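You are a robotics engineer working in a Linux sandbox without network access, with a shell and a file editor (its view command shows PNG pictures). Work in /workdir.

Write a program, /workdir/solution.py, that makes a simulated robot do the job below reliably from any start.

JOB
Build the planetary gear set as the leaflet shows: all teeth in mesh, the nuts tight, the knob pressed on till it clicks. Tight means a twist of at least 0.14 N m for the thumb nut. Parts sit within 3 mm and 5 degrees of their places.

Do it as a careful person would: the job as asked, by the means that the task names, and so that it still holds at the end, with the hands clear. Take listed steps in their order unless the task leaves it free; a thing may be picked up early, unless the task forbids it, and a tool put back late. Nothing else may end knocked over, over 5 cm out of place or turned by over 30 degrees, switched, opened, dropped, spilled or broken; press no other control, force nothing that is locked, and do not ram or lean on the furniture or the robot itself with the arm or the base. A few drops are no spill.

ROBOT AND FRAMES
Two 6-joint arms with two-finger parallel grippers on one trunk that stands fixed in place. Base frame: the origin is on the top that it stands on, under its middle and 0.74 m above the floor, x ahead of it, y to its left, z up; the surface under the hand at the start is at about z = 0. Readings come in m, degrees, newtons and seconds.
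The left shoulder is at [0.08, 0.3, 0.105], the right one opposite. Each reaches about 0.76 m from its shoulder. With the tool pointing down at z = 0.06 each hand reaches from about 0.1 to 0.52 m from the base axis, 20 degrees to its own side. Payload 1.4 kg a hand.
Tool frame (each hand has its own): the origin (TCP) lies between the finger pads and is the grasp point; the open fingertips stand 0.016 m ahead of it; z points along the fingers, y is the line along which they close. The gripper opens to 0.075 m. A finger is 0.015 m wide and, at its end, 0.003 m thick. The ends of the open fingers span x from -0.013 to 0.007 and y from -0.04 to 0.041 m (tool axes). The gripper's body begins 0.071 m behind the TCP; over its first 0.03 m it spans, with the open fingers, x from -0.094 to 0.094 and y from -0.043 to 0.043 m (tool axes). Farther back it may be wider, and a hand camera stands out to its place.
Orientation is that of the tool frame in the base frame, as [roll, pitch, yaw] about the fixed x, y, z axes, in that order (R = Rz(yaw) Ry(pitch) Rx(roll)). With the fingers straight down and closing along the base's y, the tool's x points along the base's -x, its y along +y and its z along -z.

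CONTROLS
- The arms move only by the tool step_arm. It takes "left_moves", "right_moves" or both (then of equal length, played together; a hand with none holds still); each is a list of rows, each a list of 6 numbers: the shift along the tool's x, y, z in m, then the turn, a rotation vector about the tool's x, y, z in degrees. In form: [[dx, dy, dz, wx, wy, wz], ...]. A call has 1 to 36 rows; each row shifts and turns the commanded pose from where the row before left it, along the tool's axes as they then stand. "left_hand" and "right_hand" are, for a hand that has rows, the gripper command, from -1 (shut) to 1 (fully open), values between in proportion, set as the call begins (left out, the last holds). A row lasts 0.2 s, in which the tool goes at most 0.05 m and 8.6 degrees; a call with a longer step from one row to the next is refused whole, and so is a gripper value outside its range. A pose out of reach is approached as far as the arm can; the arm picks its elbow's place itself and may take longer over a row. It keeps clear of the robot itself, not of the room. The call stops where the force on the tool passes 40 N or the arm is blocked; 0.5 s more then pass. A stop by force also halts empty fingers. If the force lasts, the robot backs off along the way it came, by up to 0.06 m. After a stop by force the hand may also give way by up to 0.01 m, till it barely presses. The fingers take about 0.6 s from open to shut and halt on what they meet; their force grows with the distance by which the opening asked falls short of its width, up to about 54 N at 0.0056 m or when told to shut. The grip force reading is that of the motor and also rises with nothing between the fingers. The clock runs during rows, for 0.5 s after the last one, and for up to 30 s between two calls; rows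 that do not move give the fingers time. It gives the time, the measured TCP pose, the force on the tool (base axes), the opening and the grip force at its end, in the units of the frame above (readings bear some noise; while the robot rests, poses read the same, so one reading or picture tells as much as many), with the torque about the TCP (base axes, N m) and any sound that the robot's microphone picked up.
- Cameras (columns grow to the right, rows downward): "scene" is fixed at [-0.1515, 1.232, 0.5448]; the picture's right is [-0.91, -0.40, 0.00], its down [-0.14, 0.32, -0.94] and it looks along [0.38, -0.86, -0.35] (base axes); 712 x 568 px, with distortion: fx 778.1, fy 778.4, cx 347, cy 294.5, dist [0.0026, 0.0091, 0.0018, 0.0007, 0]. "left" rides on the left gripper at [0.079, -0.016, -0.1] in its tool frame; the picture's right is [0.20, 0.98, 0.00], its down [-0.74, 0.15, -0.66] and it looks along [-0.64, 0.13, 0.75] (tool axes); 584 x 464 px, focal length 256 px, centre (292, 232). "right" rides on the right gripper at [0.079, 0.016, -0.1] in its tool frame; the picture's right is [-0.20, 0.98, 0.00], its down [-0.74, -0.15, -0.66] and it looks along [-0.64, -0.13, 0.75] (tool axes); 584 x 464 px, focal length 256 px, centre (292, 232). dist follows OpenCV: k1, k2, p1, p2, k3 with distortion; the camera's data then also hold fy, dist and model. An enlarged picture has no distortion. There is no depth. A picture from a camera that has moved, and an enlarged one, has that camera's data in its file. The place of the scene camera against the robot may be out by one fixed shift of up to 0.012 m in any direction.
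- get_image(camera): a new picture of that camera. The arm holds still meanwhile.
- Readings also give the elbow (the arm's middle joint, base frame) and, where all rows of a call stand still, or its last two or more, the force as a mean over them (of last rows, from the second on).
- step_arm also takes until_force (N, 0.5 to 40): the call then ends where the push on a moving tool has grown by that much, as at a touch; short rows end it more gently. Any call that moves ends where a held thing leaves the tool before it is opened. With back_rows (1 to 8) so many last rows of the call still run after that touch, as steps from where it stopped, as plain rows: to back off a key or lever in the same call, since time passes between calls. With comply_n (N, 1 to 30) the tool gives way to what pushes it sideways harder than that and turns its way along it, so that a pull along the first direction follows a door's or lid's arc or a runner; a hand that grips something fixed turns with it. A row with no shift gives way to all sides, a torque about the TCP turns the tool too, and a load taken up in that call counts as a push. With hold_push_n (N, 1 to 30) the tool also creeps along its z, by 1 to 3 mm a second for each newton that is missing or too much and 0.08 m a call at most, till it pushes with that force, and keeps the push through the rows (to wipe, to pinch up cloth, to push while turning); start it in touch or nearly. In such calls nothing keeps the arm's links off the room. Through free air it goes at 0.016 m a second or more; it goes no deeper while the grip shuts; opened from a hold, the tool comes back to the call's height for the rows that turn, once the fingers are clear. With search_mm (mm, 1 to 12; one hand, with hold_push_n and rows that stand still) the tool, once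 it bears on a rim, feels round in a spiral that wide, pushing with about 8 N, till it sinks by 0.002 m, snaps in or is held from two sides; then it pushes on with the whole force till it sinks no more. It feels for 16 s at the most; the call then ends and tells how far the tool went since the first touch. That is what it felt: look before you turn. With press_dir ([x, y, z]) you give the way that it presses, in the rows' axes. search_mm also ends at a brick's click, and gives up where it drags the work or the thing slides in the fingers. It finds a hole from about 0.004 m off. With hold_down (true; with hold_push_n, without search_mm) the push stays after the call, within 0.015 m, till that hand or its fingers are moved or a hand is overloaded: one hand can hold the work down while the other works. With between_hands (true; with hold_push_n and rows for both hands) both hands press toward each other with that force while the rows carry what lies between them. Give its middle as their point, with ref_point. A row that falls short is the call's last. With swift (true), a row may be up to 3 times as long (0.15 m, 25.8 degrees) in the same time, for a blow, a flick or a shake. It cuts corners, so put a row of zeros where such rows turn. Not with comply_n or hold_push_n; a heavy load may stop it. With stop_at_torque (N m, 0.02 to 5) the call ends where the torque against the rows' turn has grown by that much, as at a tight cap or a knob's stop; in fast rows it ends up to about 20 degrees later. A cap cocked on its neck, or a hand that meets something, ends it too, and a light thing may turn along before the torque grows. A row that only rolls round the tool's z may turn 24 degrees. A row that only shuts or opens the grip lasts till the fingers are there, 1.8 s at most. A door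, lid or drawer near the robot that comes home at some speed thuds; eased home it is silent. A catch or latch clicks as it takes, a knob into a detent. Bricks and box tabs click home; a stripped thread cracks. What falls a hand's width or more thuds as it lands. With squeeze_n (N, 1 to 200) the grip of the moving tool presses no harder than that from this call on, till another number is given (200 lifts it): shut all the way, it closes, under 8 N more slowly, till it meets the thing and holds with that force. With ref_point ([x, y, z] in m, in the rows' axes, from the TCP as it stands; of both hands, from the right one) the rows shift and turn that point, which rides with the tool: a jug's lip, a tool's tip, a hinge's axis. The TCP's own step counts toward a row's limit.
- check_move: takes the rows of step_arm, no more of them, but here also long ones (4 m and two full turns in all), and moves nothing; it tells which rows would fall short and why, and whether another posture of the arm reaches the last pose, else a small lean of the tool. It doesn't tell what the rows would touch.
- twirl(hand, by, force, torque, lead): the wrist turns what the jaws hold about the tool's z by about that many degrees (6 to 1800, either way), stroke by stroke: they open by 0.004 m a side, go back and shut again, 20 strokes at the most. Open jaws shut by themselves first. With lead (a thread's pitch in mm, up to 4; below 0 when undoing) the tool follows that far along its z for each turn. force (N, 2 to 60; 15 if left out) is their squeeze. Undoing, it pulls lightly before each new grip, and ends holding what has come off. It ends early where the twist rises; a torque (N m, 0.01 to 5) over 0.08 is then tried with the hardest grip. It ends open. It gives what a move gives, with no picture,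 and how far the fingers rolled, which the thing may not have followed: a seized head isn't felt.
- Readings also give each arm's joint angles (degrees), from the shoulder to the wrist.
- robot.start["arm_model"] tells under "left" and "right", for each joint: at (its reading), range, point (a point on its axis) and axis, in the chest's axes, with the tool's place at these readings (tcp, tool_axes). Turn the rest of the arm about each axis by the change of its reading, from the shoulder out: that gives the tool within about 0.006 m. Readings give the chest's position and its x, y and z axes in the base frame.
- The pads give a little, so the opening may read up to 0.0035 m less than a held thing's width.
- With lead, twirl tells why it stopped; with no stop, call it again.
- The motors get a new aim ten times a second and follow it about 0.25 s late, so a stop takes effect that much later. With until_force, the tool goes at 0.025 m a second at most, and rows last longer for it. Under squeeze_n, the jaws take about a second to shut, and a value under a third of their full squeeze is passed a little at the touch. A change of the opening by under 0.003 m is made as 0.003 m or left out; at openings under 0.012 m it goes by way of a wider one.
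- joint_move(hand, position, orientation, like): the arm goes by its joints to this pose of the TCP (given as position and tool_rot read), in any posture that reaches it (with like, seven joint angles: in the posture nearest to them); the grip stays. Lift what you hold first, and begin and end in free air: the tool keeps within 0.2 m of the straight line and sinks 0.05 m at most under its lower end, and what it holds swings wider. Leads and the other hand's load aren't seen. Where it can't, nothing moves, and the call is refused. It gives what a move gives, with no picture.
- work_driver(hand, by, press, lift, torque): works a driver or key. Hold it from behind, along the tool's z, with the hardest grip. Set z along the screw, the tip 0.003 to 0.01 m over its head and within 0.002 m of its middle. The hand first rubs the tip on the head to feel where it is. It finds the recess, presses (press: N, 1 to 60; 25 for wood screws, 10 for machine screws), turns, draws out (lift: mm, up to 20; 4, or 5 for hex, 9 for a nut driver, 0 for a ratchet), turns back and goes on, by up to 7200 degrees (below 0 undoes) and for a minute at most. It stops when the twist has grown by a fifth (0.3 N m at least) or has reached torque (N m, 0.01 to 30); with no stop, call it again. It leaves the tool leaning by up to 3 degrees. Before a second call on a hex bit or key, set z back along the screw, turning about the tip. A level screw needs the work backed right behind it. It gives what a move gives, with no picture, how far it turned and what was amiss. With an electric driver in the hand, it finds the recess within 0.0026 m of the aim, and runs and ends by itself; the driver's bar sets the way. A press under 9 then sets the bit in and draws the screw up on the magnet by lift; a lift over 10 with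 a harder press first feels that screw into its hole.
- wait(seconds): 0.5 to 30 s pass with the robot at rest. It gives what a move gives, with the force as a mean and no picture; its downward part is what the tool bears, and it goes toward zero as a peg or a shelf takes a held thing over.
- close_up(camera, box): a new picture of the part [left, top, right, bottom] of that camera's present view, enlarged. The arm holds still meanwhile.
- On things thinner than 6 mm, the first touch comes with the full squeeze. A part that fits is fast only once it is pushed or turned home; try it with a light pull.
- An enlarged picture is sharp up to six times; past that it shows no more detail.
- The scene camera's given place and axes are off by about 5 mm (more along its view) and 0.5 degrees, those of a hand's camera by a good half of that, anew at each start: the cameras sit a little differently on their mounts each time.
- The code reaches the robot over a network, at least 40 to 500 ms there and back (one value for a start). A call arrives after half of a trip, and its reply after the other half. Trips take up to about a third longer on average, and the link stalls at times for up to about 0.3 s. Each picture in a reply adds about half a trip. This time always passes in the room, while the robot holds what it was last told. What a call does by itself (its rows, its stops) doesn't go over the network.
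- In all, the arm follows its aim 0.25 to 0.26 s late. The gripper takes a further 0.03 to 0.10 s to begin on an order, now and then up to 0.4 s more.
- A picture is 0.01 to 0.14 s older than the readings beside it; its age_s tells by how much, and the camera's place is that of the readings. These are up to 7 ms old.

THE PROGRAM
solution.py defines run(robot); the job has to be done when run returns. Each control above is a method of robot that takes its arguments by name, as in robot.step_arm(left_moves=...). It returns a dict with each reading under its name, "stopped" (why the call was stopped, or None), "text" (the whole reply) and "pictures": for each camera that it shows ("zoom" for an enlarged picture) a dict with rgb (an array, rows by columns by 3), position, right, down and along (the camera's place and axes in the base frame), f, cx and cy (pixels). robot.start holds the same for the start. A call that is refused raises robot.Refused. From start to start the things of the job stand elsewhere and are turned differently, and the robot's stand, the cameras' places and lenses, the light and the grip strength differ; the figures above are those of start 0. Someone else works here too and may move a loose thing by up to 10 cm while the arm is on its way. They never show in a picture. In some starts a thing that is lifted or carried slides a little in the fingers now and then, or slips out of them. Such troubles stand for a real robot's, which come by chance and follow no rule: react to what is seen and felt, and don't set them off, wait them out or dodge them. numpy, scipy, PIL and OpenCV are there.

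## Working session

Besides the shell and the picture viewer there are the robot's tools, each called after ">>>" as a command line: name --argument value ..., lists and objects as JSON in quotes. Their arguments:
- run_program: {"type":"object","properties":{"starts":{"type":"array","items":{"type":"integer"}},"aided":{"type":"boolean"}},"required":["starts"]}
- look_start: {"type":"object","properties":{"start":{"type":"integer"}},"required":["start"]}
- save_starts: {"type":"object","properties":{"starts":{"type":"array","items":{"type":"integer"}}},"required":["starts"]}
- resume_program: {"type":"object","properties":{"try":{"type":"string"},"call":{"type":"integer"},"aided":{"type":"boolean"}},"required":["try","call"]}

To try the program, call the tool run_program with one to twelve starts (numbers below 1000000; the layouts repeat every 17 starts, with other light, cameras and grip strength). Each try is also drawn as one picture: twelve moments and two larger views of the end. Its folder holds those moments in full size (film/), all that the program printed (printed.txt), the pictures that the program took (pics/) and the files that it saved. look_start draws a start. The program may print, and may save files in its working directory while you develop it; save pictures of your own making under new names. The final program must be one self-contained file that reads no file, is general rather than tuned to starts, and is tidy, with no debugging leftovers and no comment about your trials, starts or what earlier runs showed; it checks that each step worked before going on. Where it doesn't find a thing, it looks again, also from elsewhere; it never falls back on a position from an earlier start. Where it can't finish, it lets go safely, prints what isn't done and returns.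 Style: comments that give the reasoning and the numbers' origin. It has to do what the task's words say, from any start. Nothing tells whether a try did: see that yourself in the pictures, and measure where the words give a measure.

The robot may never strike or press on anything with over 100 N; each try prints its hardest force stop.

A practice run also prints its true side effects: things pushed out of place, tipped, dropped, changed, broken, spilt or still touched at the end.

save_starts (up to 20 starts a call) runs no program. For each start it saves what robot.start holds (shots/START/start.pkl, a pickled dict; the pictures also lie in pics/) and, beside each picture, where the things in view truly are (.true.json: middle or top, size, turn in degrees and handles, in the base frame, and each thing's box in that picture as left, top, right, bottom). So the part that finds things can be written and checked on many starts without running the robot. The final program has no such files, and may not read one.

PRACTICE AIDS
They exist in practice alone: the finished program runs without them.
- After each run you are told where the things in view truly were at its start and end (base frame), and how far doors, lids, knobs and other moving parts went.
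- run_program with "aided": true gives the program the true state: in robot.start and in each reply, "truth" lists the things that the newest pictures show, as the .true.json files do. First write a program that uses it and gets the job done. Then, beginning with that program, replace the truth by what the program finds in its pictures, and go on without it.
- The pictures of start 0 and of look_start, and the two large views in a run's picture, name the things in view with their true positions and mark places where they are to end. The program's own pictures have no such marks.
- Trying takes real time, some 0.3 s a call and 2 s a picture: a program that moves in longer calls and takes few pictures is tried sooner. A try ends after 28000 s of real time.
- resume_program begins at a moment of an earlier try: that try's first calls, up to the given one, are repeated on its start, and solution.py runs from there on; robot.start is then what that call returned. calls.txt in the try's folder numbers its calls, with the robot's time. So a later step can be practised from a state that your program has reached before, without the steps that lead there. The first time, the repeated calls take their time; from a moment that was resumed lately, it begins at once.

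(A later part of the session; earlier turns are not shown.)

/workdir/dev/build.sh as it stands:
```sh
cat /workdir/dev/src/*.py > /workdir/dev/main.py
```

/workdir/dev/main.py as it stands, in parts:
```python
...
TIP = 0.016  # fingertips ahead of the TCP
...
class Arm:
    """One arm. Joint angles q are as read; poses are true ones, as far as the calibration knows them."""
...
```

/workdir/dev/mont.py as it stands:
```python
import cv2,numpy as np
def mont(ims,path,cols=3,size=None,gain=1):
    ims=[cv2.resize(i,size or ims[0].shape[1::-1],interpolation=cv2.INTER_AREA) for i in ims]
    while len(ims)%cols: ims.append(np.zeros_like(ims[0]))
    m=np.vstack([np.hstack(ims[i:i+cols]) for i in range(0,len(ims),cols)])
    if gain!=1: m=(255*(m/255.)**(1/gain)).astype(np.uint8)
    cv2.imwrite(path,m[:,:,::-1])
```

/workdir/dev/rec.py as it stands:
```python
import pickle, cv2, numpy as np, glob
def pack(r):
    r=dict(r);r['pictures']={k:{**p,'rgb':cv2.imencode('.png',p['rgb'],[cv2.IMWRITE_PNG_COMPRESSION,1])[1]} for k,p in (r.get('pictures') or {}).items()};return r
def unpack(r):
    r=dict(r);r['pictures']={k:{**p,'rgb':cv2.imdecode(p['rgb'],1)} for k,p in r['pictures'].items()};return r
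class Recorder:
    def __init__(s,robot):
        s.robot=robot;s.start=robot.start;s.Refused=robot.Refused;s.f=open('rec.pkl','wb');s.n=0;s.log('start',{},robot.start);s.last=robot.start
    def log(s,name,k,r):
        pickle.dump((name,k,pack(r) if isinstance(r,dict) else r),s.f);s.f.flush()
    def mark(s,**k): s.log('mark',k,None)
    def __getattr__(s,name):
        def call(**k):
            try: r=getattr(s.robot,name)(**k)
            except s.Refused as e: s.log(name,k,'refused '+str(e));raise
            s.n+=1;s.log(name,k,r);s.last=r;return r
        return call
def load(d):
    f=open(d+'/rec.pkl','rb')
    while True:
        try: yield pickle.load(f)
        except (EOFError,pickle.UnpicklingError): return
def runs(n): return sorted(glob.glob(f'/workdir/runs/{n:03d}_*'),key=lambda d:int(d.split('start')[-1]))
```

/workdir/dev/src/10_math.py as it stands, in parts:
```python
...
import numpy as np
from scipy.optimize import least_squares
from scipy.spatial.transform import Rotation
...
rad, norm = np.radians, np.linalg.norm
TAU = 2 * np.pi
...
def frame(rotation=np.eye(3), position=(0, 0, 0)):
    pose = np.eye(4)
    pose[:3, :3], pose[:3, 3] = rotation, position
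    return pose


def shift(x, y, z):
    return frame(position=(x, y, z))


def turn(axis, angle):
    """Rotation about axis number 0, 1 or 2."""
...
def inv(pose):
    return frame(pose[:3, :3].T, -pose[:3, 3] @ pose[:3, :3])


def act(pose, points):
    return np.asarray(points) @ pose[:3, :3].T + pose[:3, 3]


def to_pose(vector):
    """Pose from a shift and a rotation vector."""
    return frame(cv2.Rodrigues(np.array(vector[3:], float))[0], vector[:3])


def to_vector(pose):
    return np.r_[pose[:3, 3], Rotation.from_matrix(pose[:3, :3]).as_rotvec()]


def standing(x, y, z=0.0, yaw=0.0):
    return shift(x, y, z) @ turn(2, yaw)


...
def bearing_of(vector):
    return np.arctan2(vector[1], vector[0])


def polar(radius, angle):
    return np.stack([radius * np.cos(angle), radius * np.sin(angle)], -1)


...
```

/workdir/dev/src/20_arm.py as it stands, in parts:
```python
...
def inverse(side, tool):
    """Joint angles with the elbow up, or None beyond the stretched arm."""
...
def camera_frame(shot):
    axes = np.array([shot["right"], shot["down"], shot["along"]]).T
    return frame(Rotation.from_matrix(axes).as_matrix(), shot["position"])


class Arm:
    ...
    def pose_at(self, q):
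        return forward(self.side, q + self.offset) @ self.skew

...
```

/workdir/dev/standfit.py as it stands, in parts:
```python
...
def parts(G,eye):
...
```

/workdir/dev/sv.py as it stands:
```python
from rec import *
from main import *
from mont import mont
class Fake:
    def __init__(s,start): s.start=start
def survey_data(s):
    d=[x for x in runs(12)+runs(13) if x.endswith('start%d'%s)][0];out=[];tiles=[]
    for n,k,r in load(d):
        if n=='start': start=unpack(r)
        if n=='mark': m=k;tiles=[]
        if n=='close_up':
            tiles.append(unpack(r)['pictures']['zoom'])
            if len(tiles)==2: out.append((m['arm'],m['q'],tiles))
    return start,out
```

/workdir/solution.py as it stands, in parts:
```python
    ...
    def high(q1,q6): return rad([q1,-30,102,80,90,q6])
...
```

View /workdir/dev/a.png

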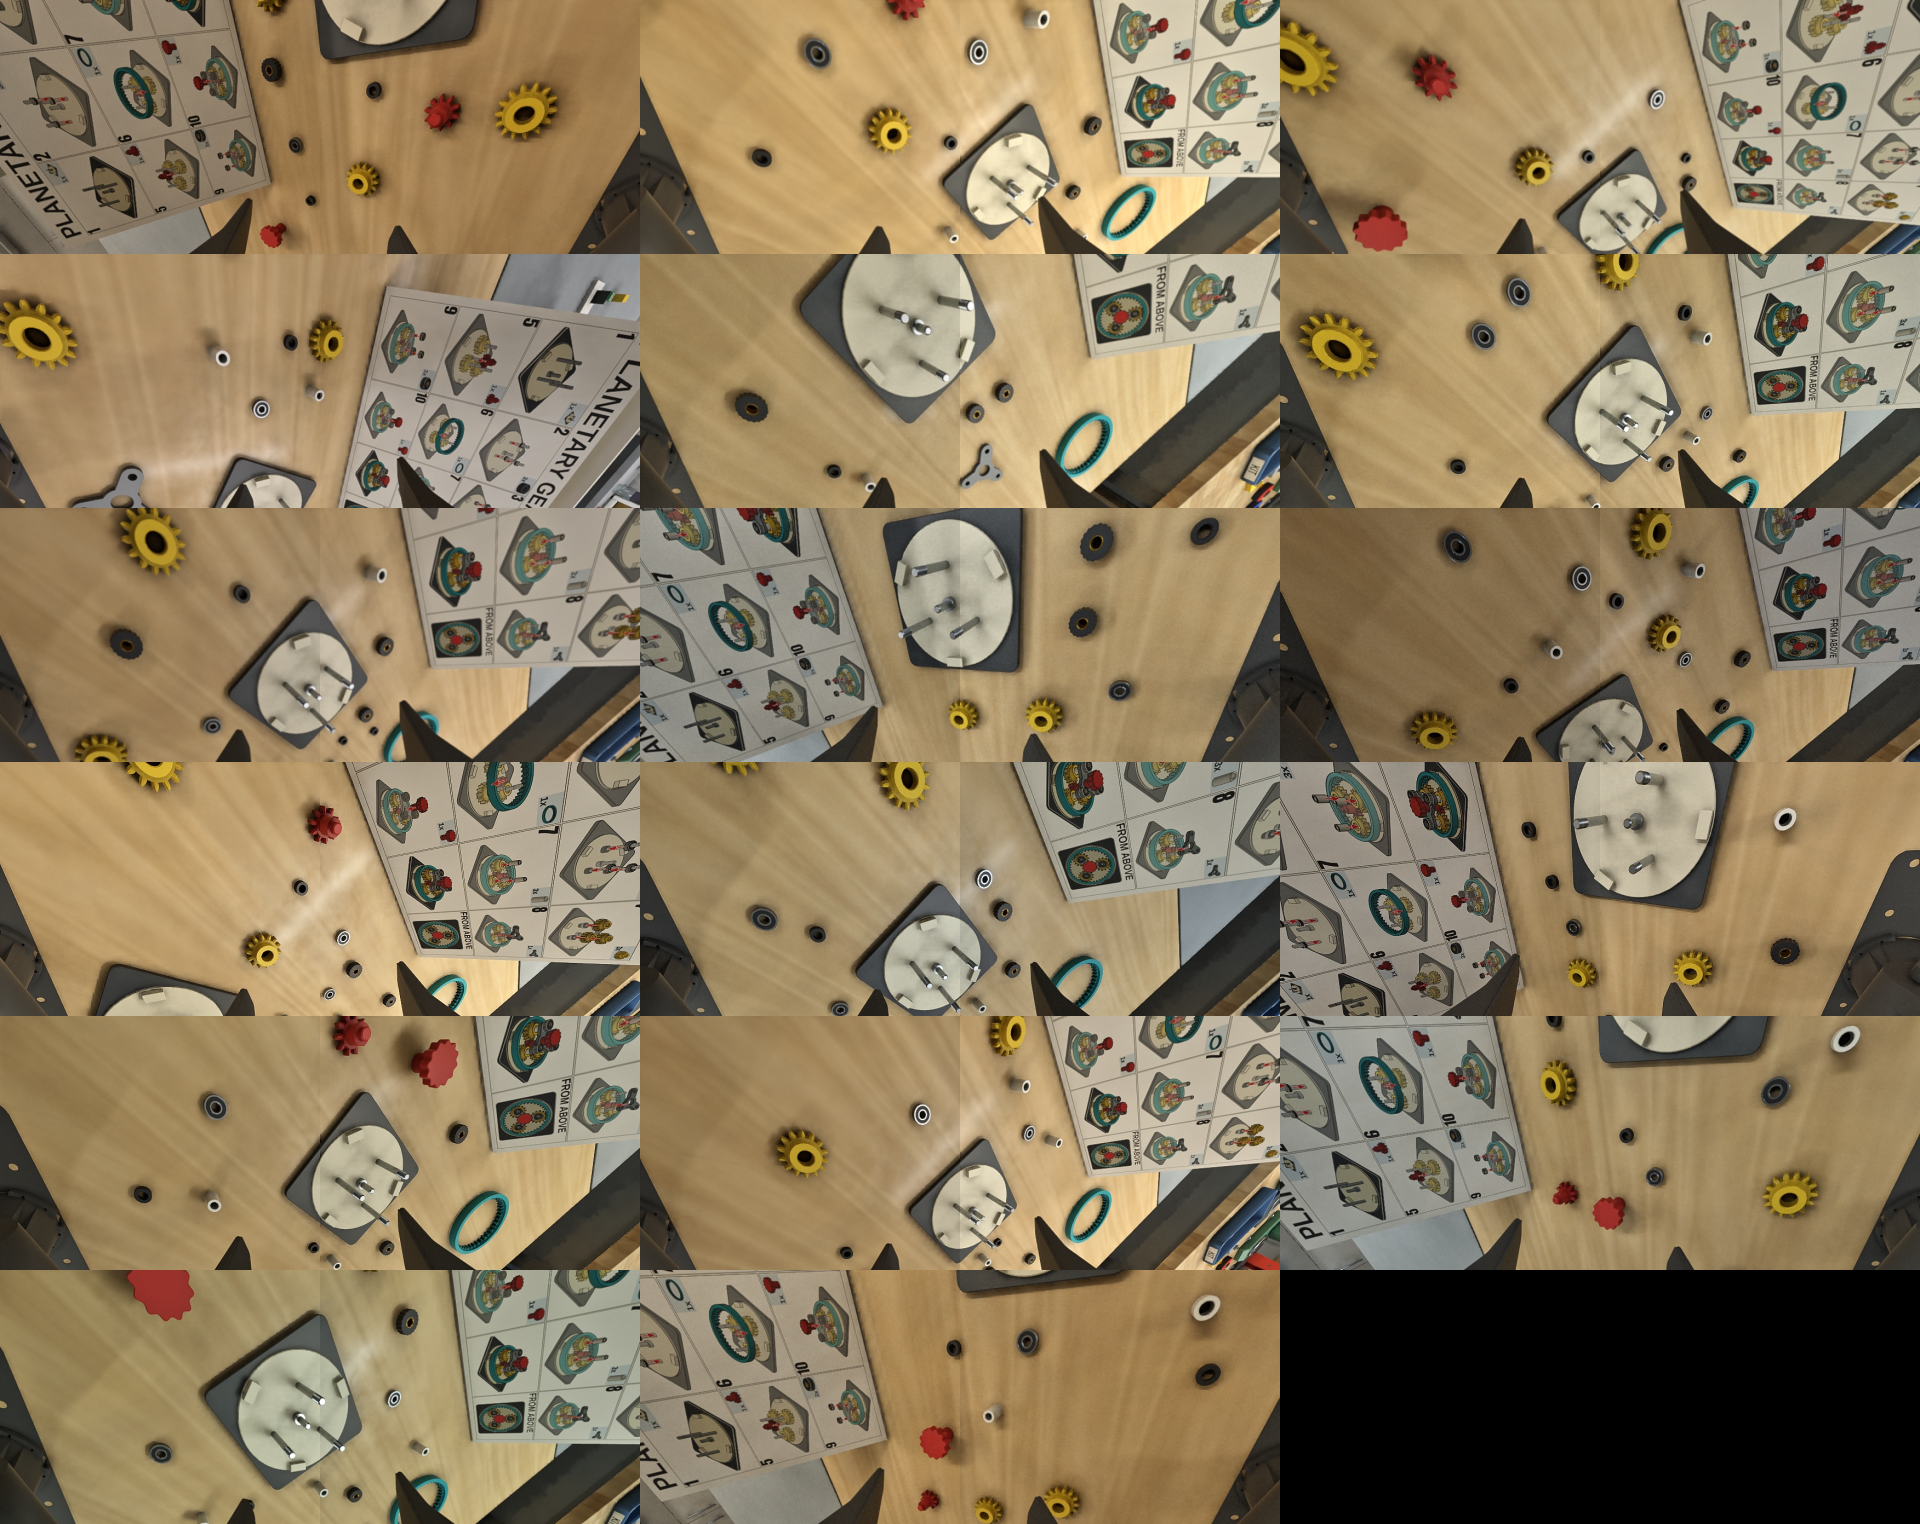

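```bash
cd /workdir/dev; cat > t.py <<'E'
from sv import *
import matplotlib; matplotlib.use('Agg'); import matplotlib.pyplot as plt
fig,ax=plt.subplots(4,4,figsize=(20,11))
for i,(s,q0) in enumerate([(3,(10,80)),(8,(10,80)),(1,(10,80)),(11,(10,80))]):
    st,D=survey_data(s);arm='left' if s in(0,7,11,14,16) else 'right'
    t=[t for a,q,t in D if a==arm and q==q0][0]
    im=np.hstack([x['rgb'] for x in t]);L=np.log(cv2.GaussianBlur(im.astype(np.float32),(0,0),1.0)+8)
    F=np.dstack([L[...,0]-L[...,1],L[...,1]-L[...,2],L[...,1]])
    w=np.median(F[:,300:600].reshape(-1,3),0) if s!=11 else np.median(F[:,800:1000].reshape(-1,3),0);print(w)
    ax[i,0].imshow(im)
    for k,r in enumerate((.3,.5,1.2)): ax[i,k+1].imshow(F[...,k]-w[k],vmin=-r,vmax=r,cmap='RdBu_r')
for a in ax.ravel():a.axis('off')
plt.tight_layout();plt.savefig('a.png',dpi=96)
E
python3 t.py 2>&1 | tail -8
```

```text
Traceback (most recent call last):
  File "/workdir/dev/t.py", line 2, in <module>
    import matplotlib; matplotlib.use('Agg'); import matplotlib.pyplot as plt
    ^^^^^^^^^^^^^^^^^
ModuleNotFoundError: No module named 'matplotlib'
```

```bash
cd /workdir/dev; cat > t.py <<'E'
from sv import *
def cm(x,r):
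    x=np.clip(x/r,-1,1)[...,None];return (255*np.where(x>0,1-x*[0,1,1],1+x*[1,1,0])).astype(np.uint8)
ims=[]
for i,(s,q0) in enumerate([(3,(10,80)),(8,(10,80)),(1,(10,80)),(11,(10,80))]):
    st,D=survey_data(s);arm='left' if s in(0,7,11,14,16) else 'right'
    t=[t for a,q,t in D if a==arm and q==q0][0]
    im=np.hstack([x['rgb'] for x in t]);L=np.log(cv2.GaussianBlur(im.astype(np.float32),(0,0),1.0)+8)
    F=np.dstack([L[...,0]-L[...,1],L[...,1]-L[...,2],L[...,1]])
    w=np.median(F[:,300:600].reshape(-1,3),0) if s!=11 else np.median(F[:,800:1000].reshape(-1,3),0);print(w)
    ims+=[cm(F[...,k]-w[k],r) for k,r in enumerate((.2,.4,1.2))]
mont(ims,'a.png',3,(640,254))
E
python3 t.py
```

```text
[0.17029095 0.2812097  5.0331573 ]
[0.17828465 0.34008932 4.7529383 ]
[0.1789279  0.38053608 5.1709003 ]
[0.17859626 0.3462832  4.9955435 ]
```

View /workdir/dev/a.png

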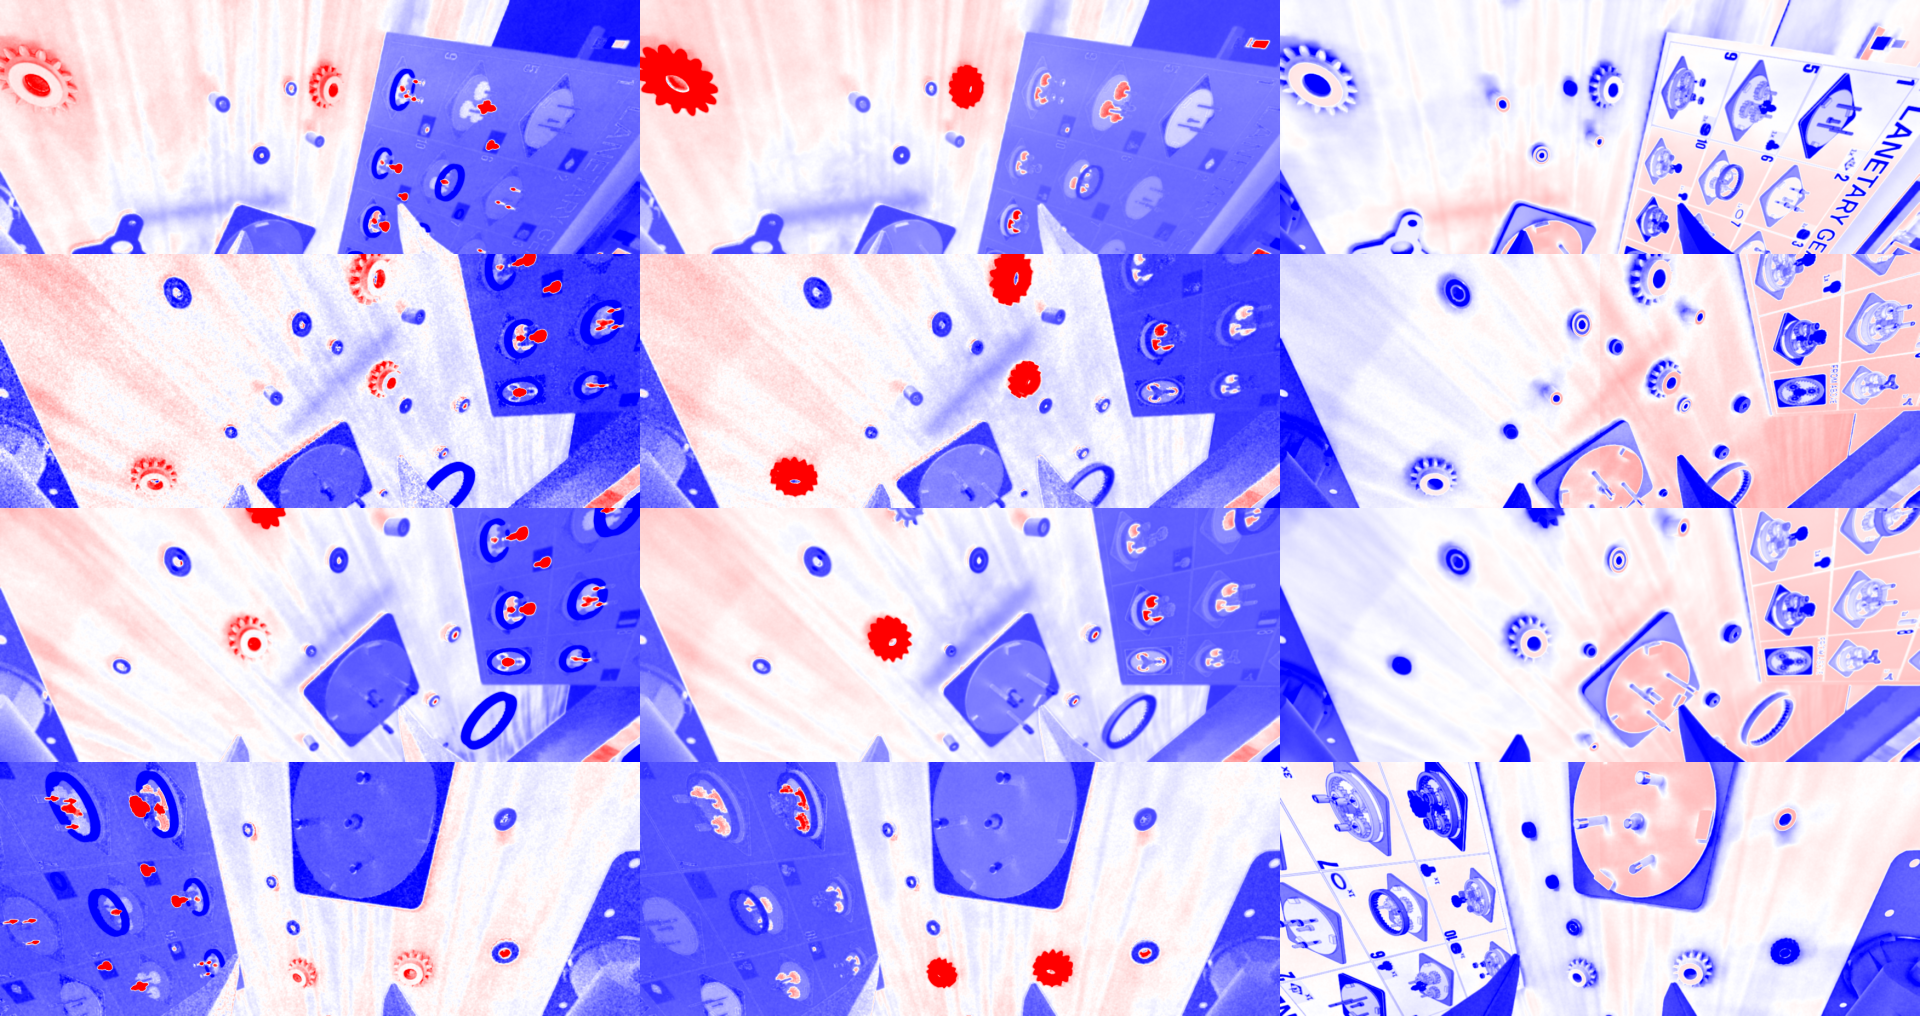

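```bash
cd /workdir/dev; sed -i 's/^from scipy.optimize import least_squares/from scipy.optimize import least_squares\nfrom scipy.spatial import ConvexHull/' src/10_math.py
cat > src/30_shapes.py <<'E'

# ---------------------------------------------------------------- shapes
# Every thing is a few convex solids (for its outline, for what it hides and for collisions)
# and a set of edges (for fitting it to pictures).

FACES = 18  # planes per solid: 16 sides, top and bottom


def lifted(outline, z):
    return np.c_[outline, np.full(len(outline), z)]


def circle(radius, count=16, centre=(0, 0)):
    return centre + polar(radius, np.arange(count) * TAU / count)


def rectangle(x0, x1, y0, y1):
    return np.array([[x0, y0], [x1, y0], [x1, y1], [x0, y1]])


def spun(outline, angle):
    return np.asarray(outline) @ turn(2, angle)[:2, :2].T


def traced(corners, spacing, closed=True):
    """Points along a polyline, each with its direction: rows of six numbers."""
    corners = np.vstack([corners, corners[:1]]) if closed else np.asarray(corners)
    legs = np.diff(corners, axis=0)
    lengths = norm(legs, axis=1)
    ends = np.cumsum(lengths)
    count = max(3, round(ends[-1] / spacing))
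    along = (np.arange(count) + 0.5) * ends[-1] / count
    leg = np.searchsorted(ends, along)
    direction = legs[leg] / lengths[leg, None]
    return np.c_[corners[leg + 1] - direction * (ends[leg] - along)[:, None], direction]


class Solid:
    """The convex body between two matching outlines in space."""

    def __init__(self, bottom, top):
        self.corners = np.vstack([bottom, top])
        planes = np.unique(ConvexHull(self.corners).equations.round(6), axis=0)
        self.planes = np.resize(planes, (FACES, 4))
        spacing = max(0.006, np.ptp(self.corners, axis=0).max() / 12)
        levels = np.linspace(0, 1, 2 + int(norm(top - bottom, axis=1).max() / spacing))
        rims = [bottom + share * (top - bottom) for share in levels]
        self.points = np.vstack([traced(rim, spacing)[:, :3] for rim in rims] + (rims if len(top) == 4 else []))


def prism(outline, z0, z1):
    return Solid(lifted(outline, z0), lifted(outline, z1))


class Body:
    """Solids put in their places: built from pairs of a list of solids and a pose."""

    def __init__(self, *groups):
        placed = [(solid, pose) for solids, pose in groups for solid in solids]
        self.corners = [act(pose, solid.corners) for solid, pose in placed]
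        self.points = np.vstack([act(pose, solid.points) for solid, pose in placed])
        self.planes = np.array([solid.planes @ inv(pose) for solid, pose in placed], np.float32)
        self.low = np.array([corners.min(0) for corners in self.corners])
        self.high = np.array([corners.max(0) for corners in self.corners])

    def hides(self, points, eye):
        """Which points lie behind or inside the body. It is shrunk a little, so as not to hide its own edges."""
        normals, levels = self.planes[..., :3], self.planes[..., 3] + 0.0003
        start = normals @ points.T.astype(np.float32) + levels[..., None]
        slope = (normals @ eye.astype(np.float32) + levels)[..., None] - start
        crossing = -start / np.where(slope == 0, 1e-9, slope)
        enter = np.where(slope < 0, crossing, 0).max(1)
        leave = np.where(slope >= 0, crossing, 1).min(1)
        return (enter < leave).any(0)

    def distance(self, points, limit):
        """Least distance of the points from the body (never overrated), up to limit."""
        least = limit
        near = (self.low < points.max(0) + limit).all(1) & (self.high > points.min(0) - limit).all(1)
        for k in np.flatnonzero(near):
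            close = points[((points > self.low[k] - limit) & (points < self.high[k] + limit)).all(1)]
            if len(close):
                least = min(least, (close @ self.planes[k, :, :3].T + self.planes[k, :, 3]).max(1).min())
        return least


class Shape:
    """A kind of thing, standing on z = 0. It looks the same after a turn by period (0: after any turn)."""

    def __init__(self, name, colour, period=0.0):
        self.name, self.colour, self.period = name, colour, period
        self.solids, self.cylinders, self.lines = [], [], np.zeros((0, 6))

    def line(self, outline, z, closed=True):
        spacing = np.clip(np.ptp(outline, axis=0).max() / 14, 0.0012, 0.005)
        self.lines = np.vstack([self.lines, traced(lifted(outline, z), spacing, closed)])
        return self

    def rim(self, radius, z, centre=(0, 0)):
        return self.line(circle(radius, 120, centre), z)

    def block(self, outline, z0, z1):
        self.solids.append(prism(outline, z0, z1))
        return self

    def cylinder(self, radius, z0, z1, centre=(0, 0)):
        self.cylinders.append((np.array(centre), radius, z0, z1))
        return self.block(circle(radius, 16, centre), z0, z1)

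    def barrel(self, radius, z0, z1):
        return self.cylinder(radius, z0, z1).rim(radius, z0).rim(radius, z1)

    def lobed(self, radius, depth, z0, z1):
        """A grip with a wavy outline, one wave to a period."""
        angle = np.linspace(0, TAU, 240, endpoint=False)
        outline = polar(radius + depth * np.cos(angle * TAU / self.period), angle)
        for z in (z0, z1):
            self.lines = np.vstack([self.lines, traced(lifted(outline, z), radius / 16)])
        return self.block(circle(radius, 16), z0, z1)

    def edges(self, eye):
        """The fixed edges, and the flanks of the cylinders as seen from eye."""
        edges = [self.lines]
        for centre, radius, z0, z1 in self.cylinders:
            sight = eye[:2] - centre
            if norm(sight) > 1.5 * radius:
                for way in (-1, 1):
                    flank = centre + polar(radius, bearing_of(sight) + way * np.arccos(radius / norm(sight)))
                    edges.append(traced([[*flank, z0], [*flank, z1]], max(0.0012, (z1 - z0) / 14), False))
        return np.vstack(edges)

    @property
    def height(self):
        return max(solid.corners[:, 2].max() for solid in self.solids)

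    @property
    def radius(self):
        return max(norm(solid.corners[:, :2], axis=1).max() for solid in self.solids)


# The measures of the kit, in metres, were taken from close pictures of its parts.
POST_ANGLES = rad([90, 210, 330])
POSTS = polar(0.036, POST_ANGLES)
POST_TOP, PIN_TOP, DISC_TOP = 0.076, 0.0465, 0.014


def stand_shape():
    shape = Shape("stand", "cream", TAU)
    corner = 0.0675 + polar(0.0105, np.linspace(0, TAU / 4, 4))
    plate = np.vstack([spun(corner, k * TAU / 4) for k in range(4)])
    shape.block(plate, 0, 0.0097).line(plate, 0.002).line(plate, 0.0097)
    shape.block(circle(0.0719), 0.0097, DISC_TOP).rim(0.0719, 0.0097).rim(0.0719, DISC_TOP)
    shape.cylinder(0.00383, 0.024, PIN_TOP).rim(0.00296, PIN_TOP)
    for angle, post in zip(POST_ANGLES, POSTS):
        pad = spun(rectangle(-0.070, -0.0576, -0.0108, 0.0108), angle)
        shape.block(pad, DISC_TOP, 0.022).line(pad, 0.022)
        shape.cylinder(0.00383, 0.018, POST_TOP - 0.001, post).rim(0.00296, POST_TOP, post)
    return shape


def ring_shape():
    shape = Shape("ring gear", "teal").rim(0.0678, 0).rim(0.0678, 0.017).rim(0.061, 0.017)
    for k in range(12):
        ends = (k + np.array([0, 1, 1, 0])) * TAU / 12
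        shape.block(polar(np.array([0.0678, 0.0678, 0.058, 0.058]), ends), 0, 0.017)
    return shape


def carrier_shape():
    shape = Shape("carrier", "grey", TAU / 3).block(circle(0.02), 0, 0.008).rim(0.011, 0.008)
    arm = np.vstack([[0.017, -0.0105], (0.036, 0) + polar(0.0105, np.linspace(-TAU / 4, TAU / 4, 9)), [0.017, 0.0105]])
    hub = polar(0.02, rad(np.linspace(35, 85, 6)))
    outline = np.vstack([spun(np.vstack([arm, hub]), angle) for angle in POST_ANGLES])
    for angle, post in zip(POST_ANGLES, POSTS):
        shape.block(spun(arm, angle), 0, 0.008).rim(0.0045, 0.008, post)
    return shape.line(outline, 0).line(outline, 0.008)


STAND, RING, CARRIER = stand_shape(), ring_shape(), carrier_shape()
SHORT = Shape("short spacer", "black").barrel(0.008, 0, 0.008).rim(0.0047, 0.008)
BEARING = Shape("bearing", "black").barrel(0.011, 0, 0.007).rim(0.0095, 0.007).rim(0.0062, 0.007).rim(0.0042, 0.007)
PLANET = Shape("planet gear", "yellow").block(circle(0.021), 0, 0.012).barrel(0.014, 0.013, 0.022).rim(0.008, 0.022)
SUN = (Shape("sun gear", "red").block(circle(0.015), 0, 0.012)
       .cylinder(0.009, 0.013, 0.030).rim(0.009, 0.030).barrel(0.0055, 0.030, 0.038))
LONG = Shape("long spacer", "white").barrel(0.0073, 0, 0.026).rim(0.0046, 0.026)
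NUT = (Shape("thumb nut", "black", TAU / 18).block(circle(0.008), 0, 0.003).lobed(0.0126, 0.0004, 0.003, 0.014)
       .rim(0.0052, 0.014).rim(0.0042, 0.014))
KNOB = Shape("knob", "red", TAU / 12).barrel(0.0095, 0, 0.029).lobed(0.0203, 0.0012, 0.029, 0.042)
PARTS = (SHORT, BEARING, PLANET, SUN, RING, LONG, CARRIER, NUT, KNOB)


def finger(way):
    """A finger whose pad lies at y = 0: straight on the camera's side, flaring on the other."""
    return Solid(lifted(rectangle(-0.005, 0.007, 0, way * 0.003), TIP),
                 lifted(rectangle(-0.062, 0.008, 0, way * 0.021), -0.047))


FINGERS = {way: [finger(way)] for way in (-1, 1)}
PALM = [prism(rectangle(-0.1, 0.03, -0.043, 0.043), -0.075, -0.05), prism(rectangle(-0.094, 0.04, -0.043, 0.043), -0.11, -0.07)]


def hand_groups(tool, width):
    return [(FINGERS[way], tool @ shift(0, way * width / 2, 0)) for way in (-1, 1)] + [(PALM, tool)]

E
cat > src/40_vision.py <<'E'

# ---------------------------------------------------------------- pictures and edge fitting

# Brightness, red against green, and yellow against blue: an edge may show in any of them.
CHANNELS = np.array([[0.3, 0.5, 0.2], [0.7, -0.7, 0], [0.35, 0.35, -0.7]], np.float32).T


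class Picture:
    """A hand camera's picture. Its place follows from the joint readings, so it improves with the calibration."""

    def __init__(self, arm, shot):
        self.arm, self.rgb, self.width = arm, shot["rgb"], arm.width
        self.f, self.centre = shot["f"], np.array([shot["cx"], shot["cy"]]) - 0.5
        self.size = np.array(self.rgb.shape[1::-1])
        q = inverse(arm.side, camera_frame(shot) @ inv(arm.given_mount))
        self.q = arm.q if q is None else q

    @property
    def tool(self):
        return self.arm.pose_at(self.q)

    @property
    def camera(self):
        return self.tool @ self.arm.mount

    def pixels(self, seen):
        """Pixels of points in the camera's frame."""
        return self.f * seen[..., :2] / np.maximum(seen[..., 2:], 1e-3) + self.centre

    def project(self, points):
        return self.pixels(act(inv(self.camera), points))

    def ground(self, pixels, z=0.0):
        """Where the rays of these pixels meet the level z."""
        camera, pixels = self.camera, np.asarray(pixels, float)
        rays = np.concatenate([(pixels - self.centre) / self.f, np.ones_like(pixels[..., :1])], -1) @ camera[:3, :3].T
        return camera[:3, 3] + rays * (z - camera[2, 3]) / np.minimum(rays[..., 2:], -1e-3)

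    def contains(self, pixels, border=2):
        return ((pixels > border) & (pixels < self.size - 1 - border)).all(-1)

    def silhouette(self, body):
        mask, view = np.zeros(self.rgb.shape[:2], np.uint8), inv(self.camera)
        for corners in body.corners:
            pixels = np.clip(self.pixels(act(view, corners)), -4000, 4000)
            cv2.fillConvexPoly(mask, cv2.convexHull(np.round(pixels * 16).astype(np.int32)), 1, shift=4)
        return mask


def sample(image, pixels):
    return cv2.remap(image, pixels.astype(np.float32), None, cv2.INTER_LINEAR, borderMode=cv2.BORDER_REPLICATE)


def edge_candidates(image, pixels, normals, reach):
    """Offsets and strengths of the three strongest edges along each normal."""
    offsets = np.arange(-reach - 2, reach + 3.0)
    track = pixels[:, None] + offsets[:, None] * normals[:, None]
    sideways = (normals[:, ::-1] * [1, -1])[:, None]
    profile = sum(sample(image, track + k * sideways) for k in (-1.2, 0, 1.2)) / 3
    slope = norm(profile[:, 2:] - profile[:, :-2], axis=2) / 2
    before, here, after = slope[:, :-2], slope[:, 1:-1], slope[:, 2:]
    strength = np.where((here >= before) & (here > after), here, 0)
    place = offsets[2:-2] + 0.5 * (before - after) / np.minimum(before - 2 * here + after, -1e-6)
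    best = np.argsort(-strength, 1)[:, :3]
    strength = np.take_along_axis(strength, best, 1)
    return np.where(strength > 0, np.take_along_axis(place, best, 1), 99), strength


def best_shift(image, pixels, normals, reach):
    """The shift in the picture that lays the model's edges on the most edges of like direction."""
    stride = max(1, reach // 14)
    smooth = cv2.GaussianBlur(image, (0, 0), 0.6 * stride)
    gx, gy = cv2.Sobel(smooth, -1, 1, 0), cv2.Sobel(smooth, -1, 0, 1)
    weight = 1 / ((gx * gx + gy * gy).sum(2) + (40 / stride) ** 2)
    direction = np.dstack([(gx * gx - gy * gy).sum(2) * weight, 2 * (gx * gy).sum(2) * weight])
    steps = np.arange(-reach, reach + 1, stride)
    shifts = np.stack(np.meshgrid(steps, steps), -1).reshape(-1, 2)
    found = cv2.remap(direction, (pixels[:, None] + shifts).astype(np.float32), None, cv2.INTER_NEAREST)
    wanted = np.c_[normals[:, 0] ** 2 - normals[:, 1] ** 2, 2 * normals[:, 0] * normals[:, 1]]
    return shifts[(found * wanted[:, None]).sum(2).mean(0).argmax()]


class Fit:
    """Moves a shape from a guessed pose until its edges lie on those of a picture.

    doubt gives the guess's standard deviations along and about its own axes; search and reach (metres)
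    bound the first sideways search and the edge search; cover holds whatever may hide the shape.
    quality is the share of the visible edge points that found an edge, count their number.
    """

    def __init__(self, picture, shape, guess, doubt, cover=(), search=0.0, reach=0.002):
        self.picture, self.shape, self.cover = picture, shape, list(cover) + hand_groups(picture.tool, picture.width)
        self.seen = first = inv(picture.camera) @ guess
        self.quality = self.count = 0
        image = cv2.GaussianBlur(picture.rgb.astype(np.float32), (0, 0), 0.8) @ CHANNELS
        scale = picture.f / max(first[2, 3], 0.05)
        if search:
            points, pixels, normals = self.visible_edges()
            if len(points) < 12:
                return
            self.seen = shift(*best_shift(image, pixels, normals, int(search * scale)) / scale, 0) @ first
        prior = np.diag(1 / np.square(doubt))
        for span in np.geomspace(np.clip(reach * scale, 4, 24), 3, 3).round().astype(int):
            points, pixels, normals = self.visible_edges()
            if len(points) < 12:
                return
            offsets, strength = edge_candidates(image, pixels, normals, span)
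            trust = strength ** 2.5 / (strength ** 2 + 25) / 4
            for spread in np.geomspace(span / 2, max(span / 6, 0.8), 5):
                seen = act(self.seen, points)
                misses = offsets - ((picture.pixels(seen) - pixels) * normals).sum(1)[:, None]
                weights = trust * np.exp(-0.5 * (misses / spread) ** 2)
                weights /= weights.sum(1, keepdims=True) + 0.1
                push = picture.f / seen[:, 2:] * np.c_[normals, -(normals * seen[:, :2]).sum(1) / seen[:, 2]]
                push = push @ self.seen[:3, :3]
                slopes = np.c_[push, np.cross(points, push)] / (2 * spread)
                self.information = (slopes.T * weights.sum(1)) @ slopes
                pull = slopes.T @ (weights * misses).sum(1) / (2 * spread) - prior @ to_vector(inv(first) @ self.seen)
                self.seen = self.seen @ to_pose(np.linalg.solve(self.information + prior, pull))
        self.points, self.support = points, weights.sum(1)
        self.quality, self.count = np.mean(self.support > 0.5), len(points)

    @property
    def pose(self):
        return self.picture.camera @ self.seen

    def visible_edges(self):
        """The edge points in view: in the shape's frame, as pixels, and their normals in the picture."""
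        picture, pose = self.picture, self.pose
        edges = self.shape.edges(inv(self.seen)[:3, 3])
        edges = edges[picture.contains(picture.pixels(act(self.seen, edges[:, :3])))]
        body = Body((self.shape.solids, pose), *self.cover)
        edges = edges[~body.hides(act(pose, edges[:, :3]), picture.camera[:3, 3])]
        pixels = picture.pixels(act(self.seen, edges[:, :3]))
        along = picture.pixels(act(self.seen, edges[:, :3] + 1e-4 * edges[:, 3:])) - pixels
        return edges[:, :3], pixels, along[:, ::-1] * [1, -1] / (norm(along, axis=1)[:, None] + 1e-12)

E
cat > src/45_blobs.py <<'E'

# ---------------------------------------------------------------- finding things on the wood
# Colours are logarithms of ratios (red/green, green/blue) and of brightness, taken relative to the
# wood around: that cancels each camera's cast and exposure, and most shadows.


def log_colours(rgb):
    red, green, blue = np.log(cv2.GaussianBlur(rgb.astype(np.float32), (0, 0), 0.8) + 8).transpose(2, 0, 1)
    return np.dstack([red - green, green - blue, green])


def wood_tint(pictures):
    """The commonest warm colour in these pictures."""
    colours = np.vstack([log_colours(picture.rgb[::6, ::6]).reshape(-1, 3) for picture in pictures])
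    warm = colours[(colours[:, 0] + colours[:, 1] > 0.33) & (colours[:, 2] > 4.2)]
    return np.median(warm, 0)


class Blobs:
    """Splits a picture into bare wood and patches of other colours."""

    def __init__(self, picture, tint):
        self.picture = picture
        colours = log_colours(picture.rgb) - tint.astype(np.float32)
        small = cv2.resize(colours, None, fx=1 / 8, fy=1 / 8, interpolation=cv2.INTER_AREA)
        woody = ((np.abs(small - (0, 0, 0.1)) < (0.09, 0.14, 0.7)).all(2)).astype(np.float32)[..., None]
        spread = np.clip(picture.f / 250, 2, 8)
        around = cv2.GaussianBlur(small * woody, (0, 0), spread) / (cv2.GaussianBlur(woody, (0, 0), spread)[..., None] + 0.02)
        self.colours = colours - cv2.resize(around, tuple(picture.size))
        red, yellow, light = self.colours.transpose(2, 0, 1)
        self.hues = {"red": red > 0.35, "yellow": (yellow > 0.35) & (red < 0.35), "teal": red < -0.45}
        other = (red + yellow < -0.15) | (light < -0.62) | (red > 0.35) | (yellow > 0.35)
        hand = picture.silhouette(Body(*hand_groups(picture.tool, picture.width)))
        self.clear = cv2.dilate(hand, np.ones((3, 3)), iterations=int(picture.f / 30)) == 0
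        self.other = cv2.morphologyEx(other.astype(np.uint8), cv2.MORPH_CLOSE, np.ones((3, 3))) & self.clear
        self.wood = self.clear & (self.other == 0)

    def patches(self):
        """Filled masks of the patches that are no smaller than a spacer and no larger than the stand."""
        for contour in cv2.findContours(self.other, cv2.RETR_EXTERNAL, cv2.CHAIN_APPROX_SIMPLE)[0]:
            if len(contour) > 4:
                footprint = self.picture.ground(contour[:, 0])[:, :2].astype(np.float32)
                if 0.7e-4 < cv2.contourArea(footprint) < 0.045 and norm(footprint - self.picture.arm.base, axis=1).max() < 1:
                    yield cv2.drawContours(np.zeros_like(self.other), [contour], 0, 1, -1) > 0

    def candidates(self, patch):
        """The kinds that a patch of this colour may be."""
        coloured = (self.other[patch] > 0).sum()
        for hue, mask in self.hues.items():
            if mask[patch].sum() > 0.45 * coloured:
                return [shape for shape in PARTS if shape.colour == hue]
        light = np.median(self.colours[patch][:, 2])
        return [STAND, CARRIER, BEARING] + [SHORT, NUT] * bool(light < -0.45) + [LONG] * bool(light > -0.5)

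    def match(self, patch, shape):
        """Lays the shape's outline on the patch: their overlap (0 to 1), the share of it in view, and its pose."""
        picture, best = self.picture, (0, 0, None)
        rows, columns = np.nonzero(patch)
        middle = picture.ground([columns.mean(), rows.mean()], shape.height / 2)
        for yaw in np.arange(0, 120, 20) if shape in (STAND, CARRIER) else [0]:
            place = middle[:2]
            for _ in range(4 if shape is STAND else 2):
                pose = standing(*place, 0, rad(yaw))
                outline = picture.silhouette(Body((shape.solids, pose))) & self.clear
                moments = cv2.moments(outline, True)
                if not 0.35 < moments["m00"] / len(rows) < 3:
                    return best
                centre = np.array([moments["m10"], moments["m01"]]) / moments["m00"]
                place = place + (middle - picture.ground(centre, shape.height / 2))[:2]
            mask = patch & (self.other > 0) if shape in (RING, CARRIER) else patch
            common = np.count_nonzero(outline & mask)
            overlap = common / (moments["m00"] + np.count_nonzero(mask) - common)
            if overlap > best[0]:
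                pixels = picture.project(Body((shape.solids, pose)).points)
                inside = pixels[picture.contains(pixels)].astype(int)
                best = overlap, self.clear[inside[:, 1], inside[:, 0]].sum() / len(pixels), standing(*place, 0, rad(yaw))
        return best

    def things(self):
        for patch in self.patches():
            matches = [(*self.match(patch, shape), shape) for shape in self.candidates(patch)]
            overlap, in_view, pose, shape = max(matches, key=lambda match: match[0])
            if overlap > 0.5 and in_view > (0.45 if shape in (STAND, RING) else 0.9):
                yield shape, pose, overlap

E
sh build.sh
cat >> sv.py <<'E'
def pictures(s):
    st,D=survey_data(s);arms={n:Arm(Fake(st),n) for n in('left','right')};P=[]
    for a,q,t in D:
        for x in t: P.append(Picture(arms[a],x))
    return arms,P
def stitched(s):
    st,D=survey_data(s);arms={n:Arm(Fake(st),n) for n in('left','right')}
    return arms,[Picture(arms[a],{**t[0],'rgb':np.hstack([x['rgb'] for x in t])}) for a,q,t in D]
E
cat > t.py <<'E'
from sv import *
import time,sys
ims=[]
for s,idx in ((3,(21,26,27)),(8,(21,26,27)),(1,(20,27,28)),(11,(5,10,11))):
    arms,P=stitched(s);tint={n:wood_tint([p for p in P if p.arm.name==n]) for n in arms};print(tint)
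    for i in idx:
        p=P[i];t=time.time();B=Blobs(p,tint[p.arm.name]);t1=time.time();T=list(B.things());print(round(t1-t,2),round(time.time()-t1,2),end=' | ')
        im=p.rgb.copy();cv2.drawContours(im,cv2.findContours(B.other,cv2.RETR_LIST,1)[0],-1,(0,255,0),1);im[~B.clear]//=2
        for sh,pose,o in T: cv2.putText(im,'%s %d'%(sh.name[:5],o*100),tuple(p.project(pose[:3,3]).astype(int)+[10,-10]),0,.7,(0,0,255),2)
        ims.append(im)
mont(ims,'a.png',2,(934,371))
E
python3 t.py
```

```text
{'left': array([0.17451668, 0.3382833 , 4.8446527 ], dtype=float32), 'right': array([0.17681909, 0.29945016, 5.0132504 ], dtype=float32)}
0.03 0.15 | 0.02 0.13 | 0.01 0.11 | {'left': array([0.1626451 , 0.33578944, 4.956496  ], dtype=float32), 'right': array([0.18254328, 0.34983826, 4.7938404 ], dtype=float32)}
0.01 0.15 | 0.01 0.16 | 0.01 0.19 | {'left': array([0.16451359, 0.38417292, 5.035495  ], dtype=float32), 'right': array([0.17783499, 0.3822527 , 5.1725454 ], dtype=float32)}
0.01 0.17 | 0.01 0.17 | 0.01 0.18 | {'left': array([0.1747489 , 0.33572435, 4.934741  ], dtype=float32), 'right': array([0.13800287, 0.28337717, 5.2064404 ], dtype=float32)}
0.01 0.15 | 0.01 0.2 | 0.01 0.16 | 
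```

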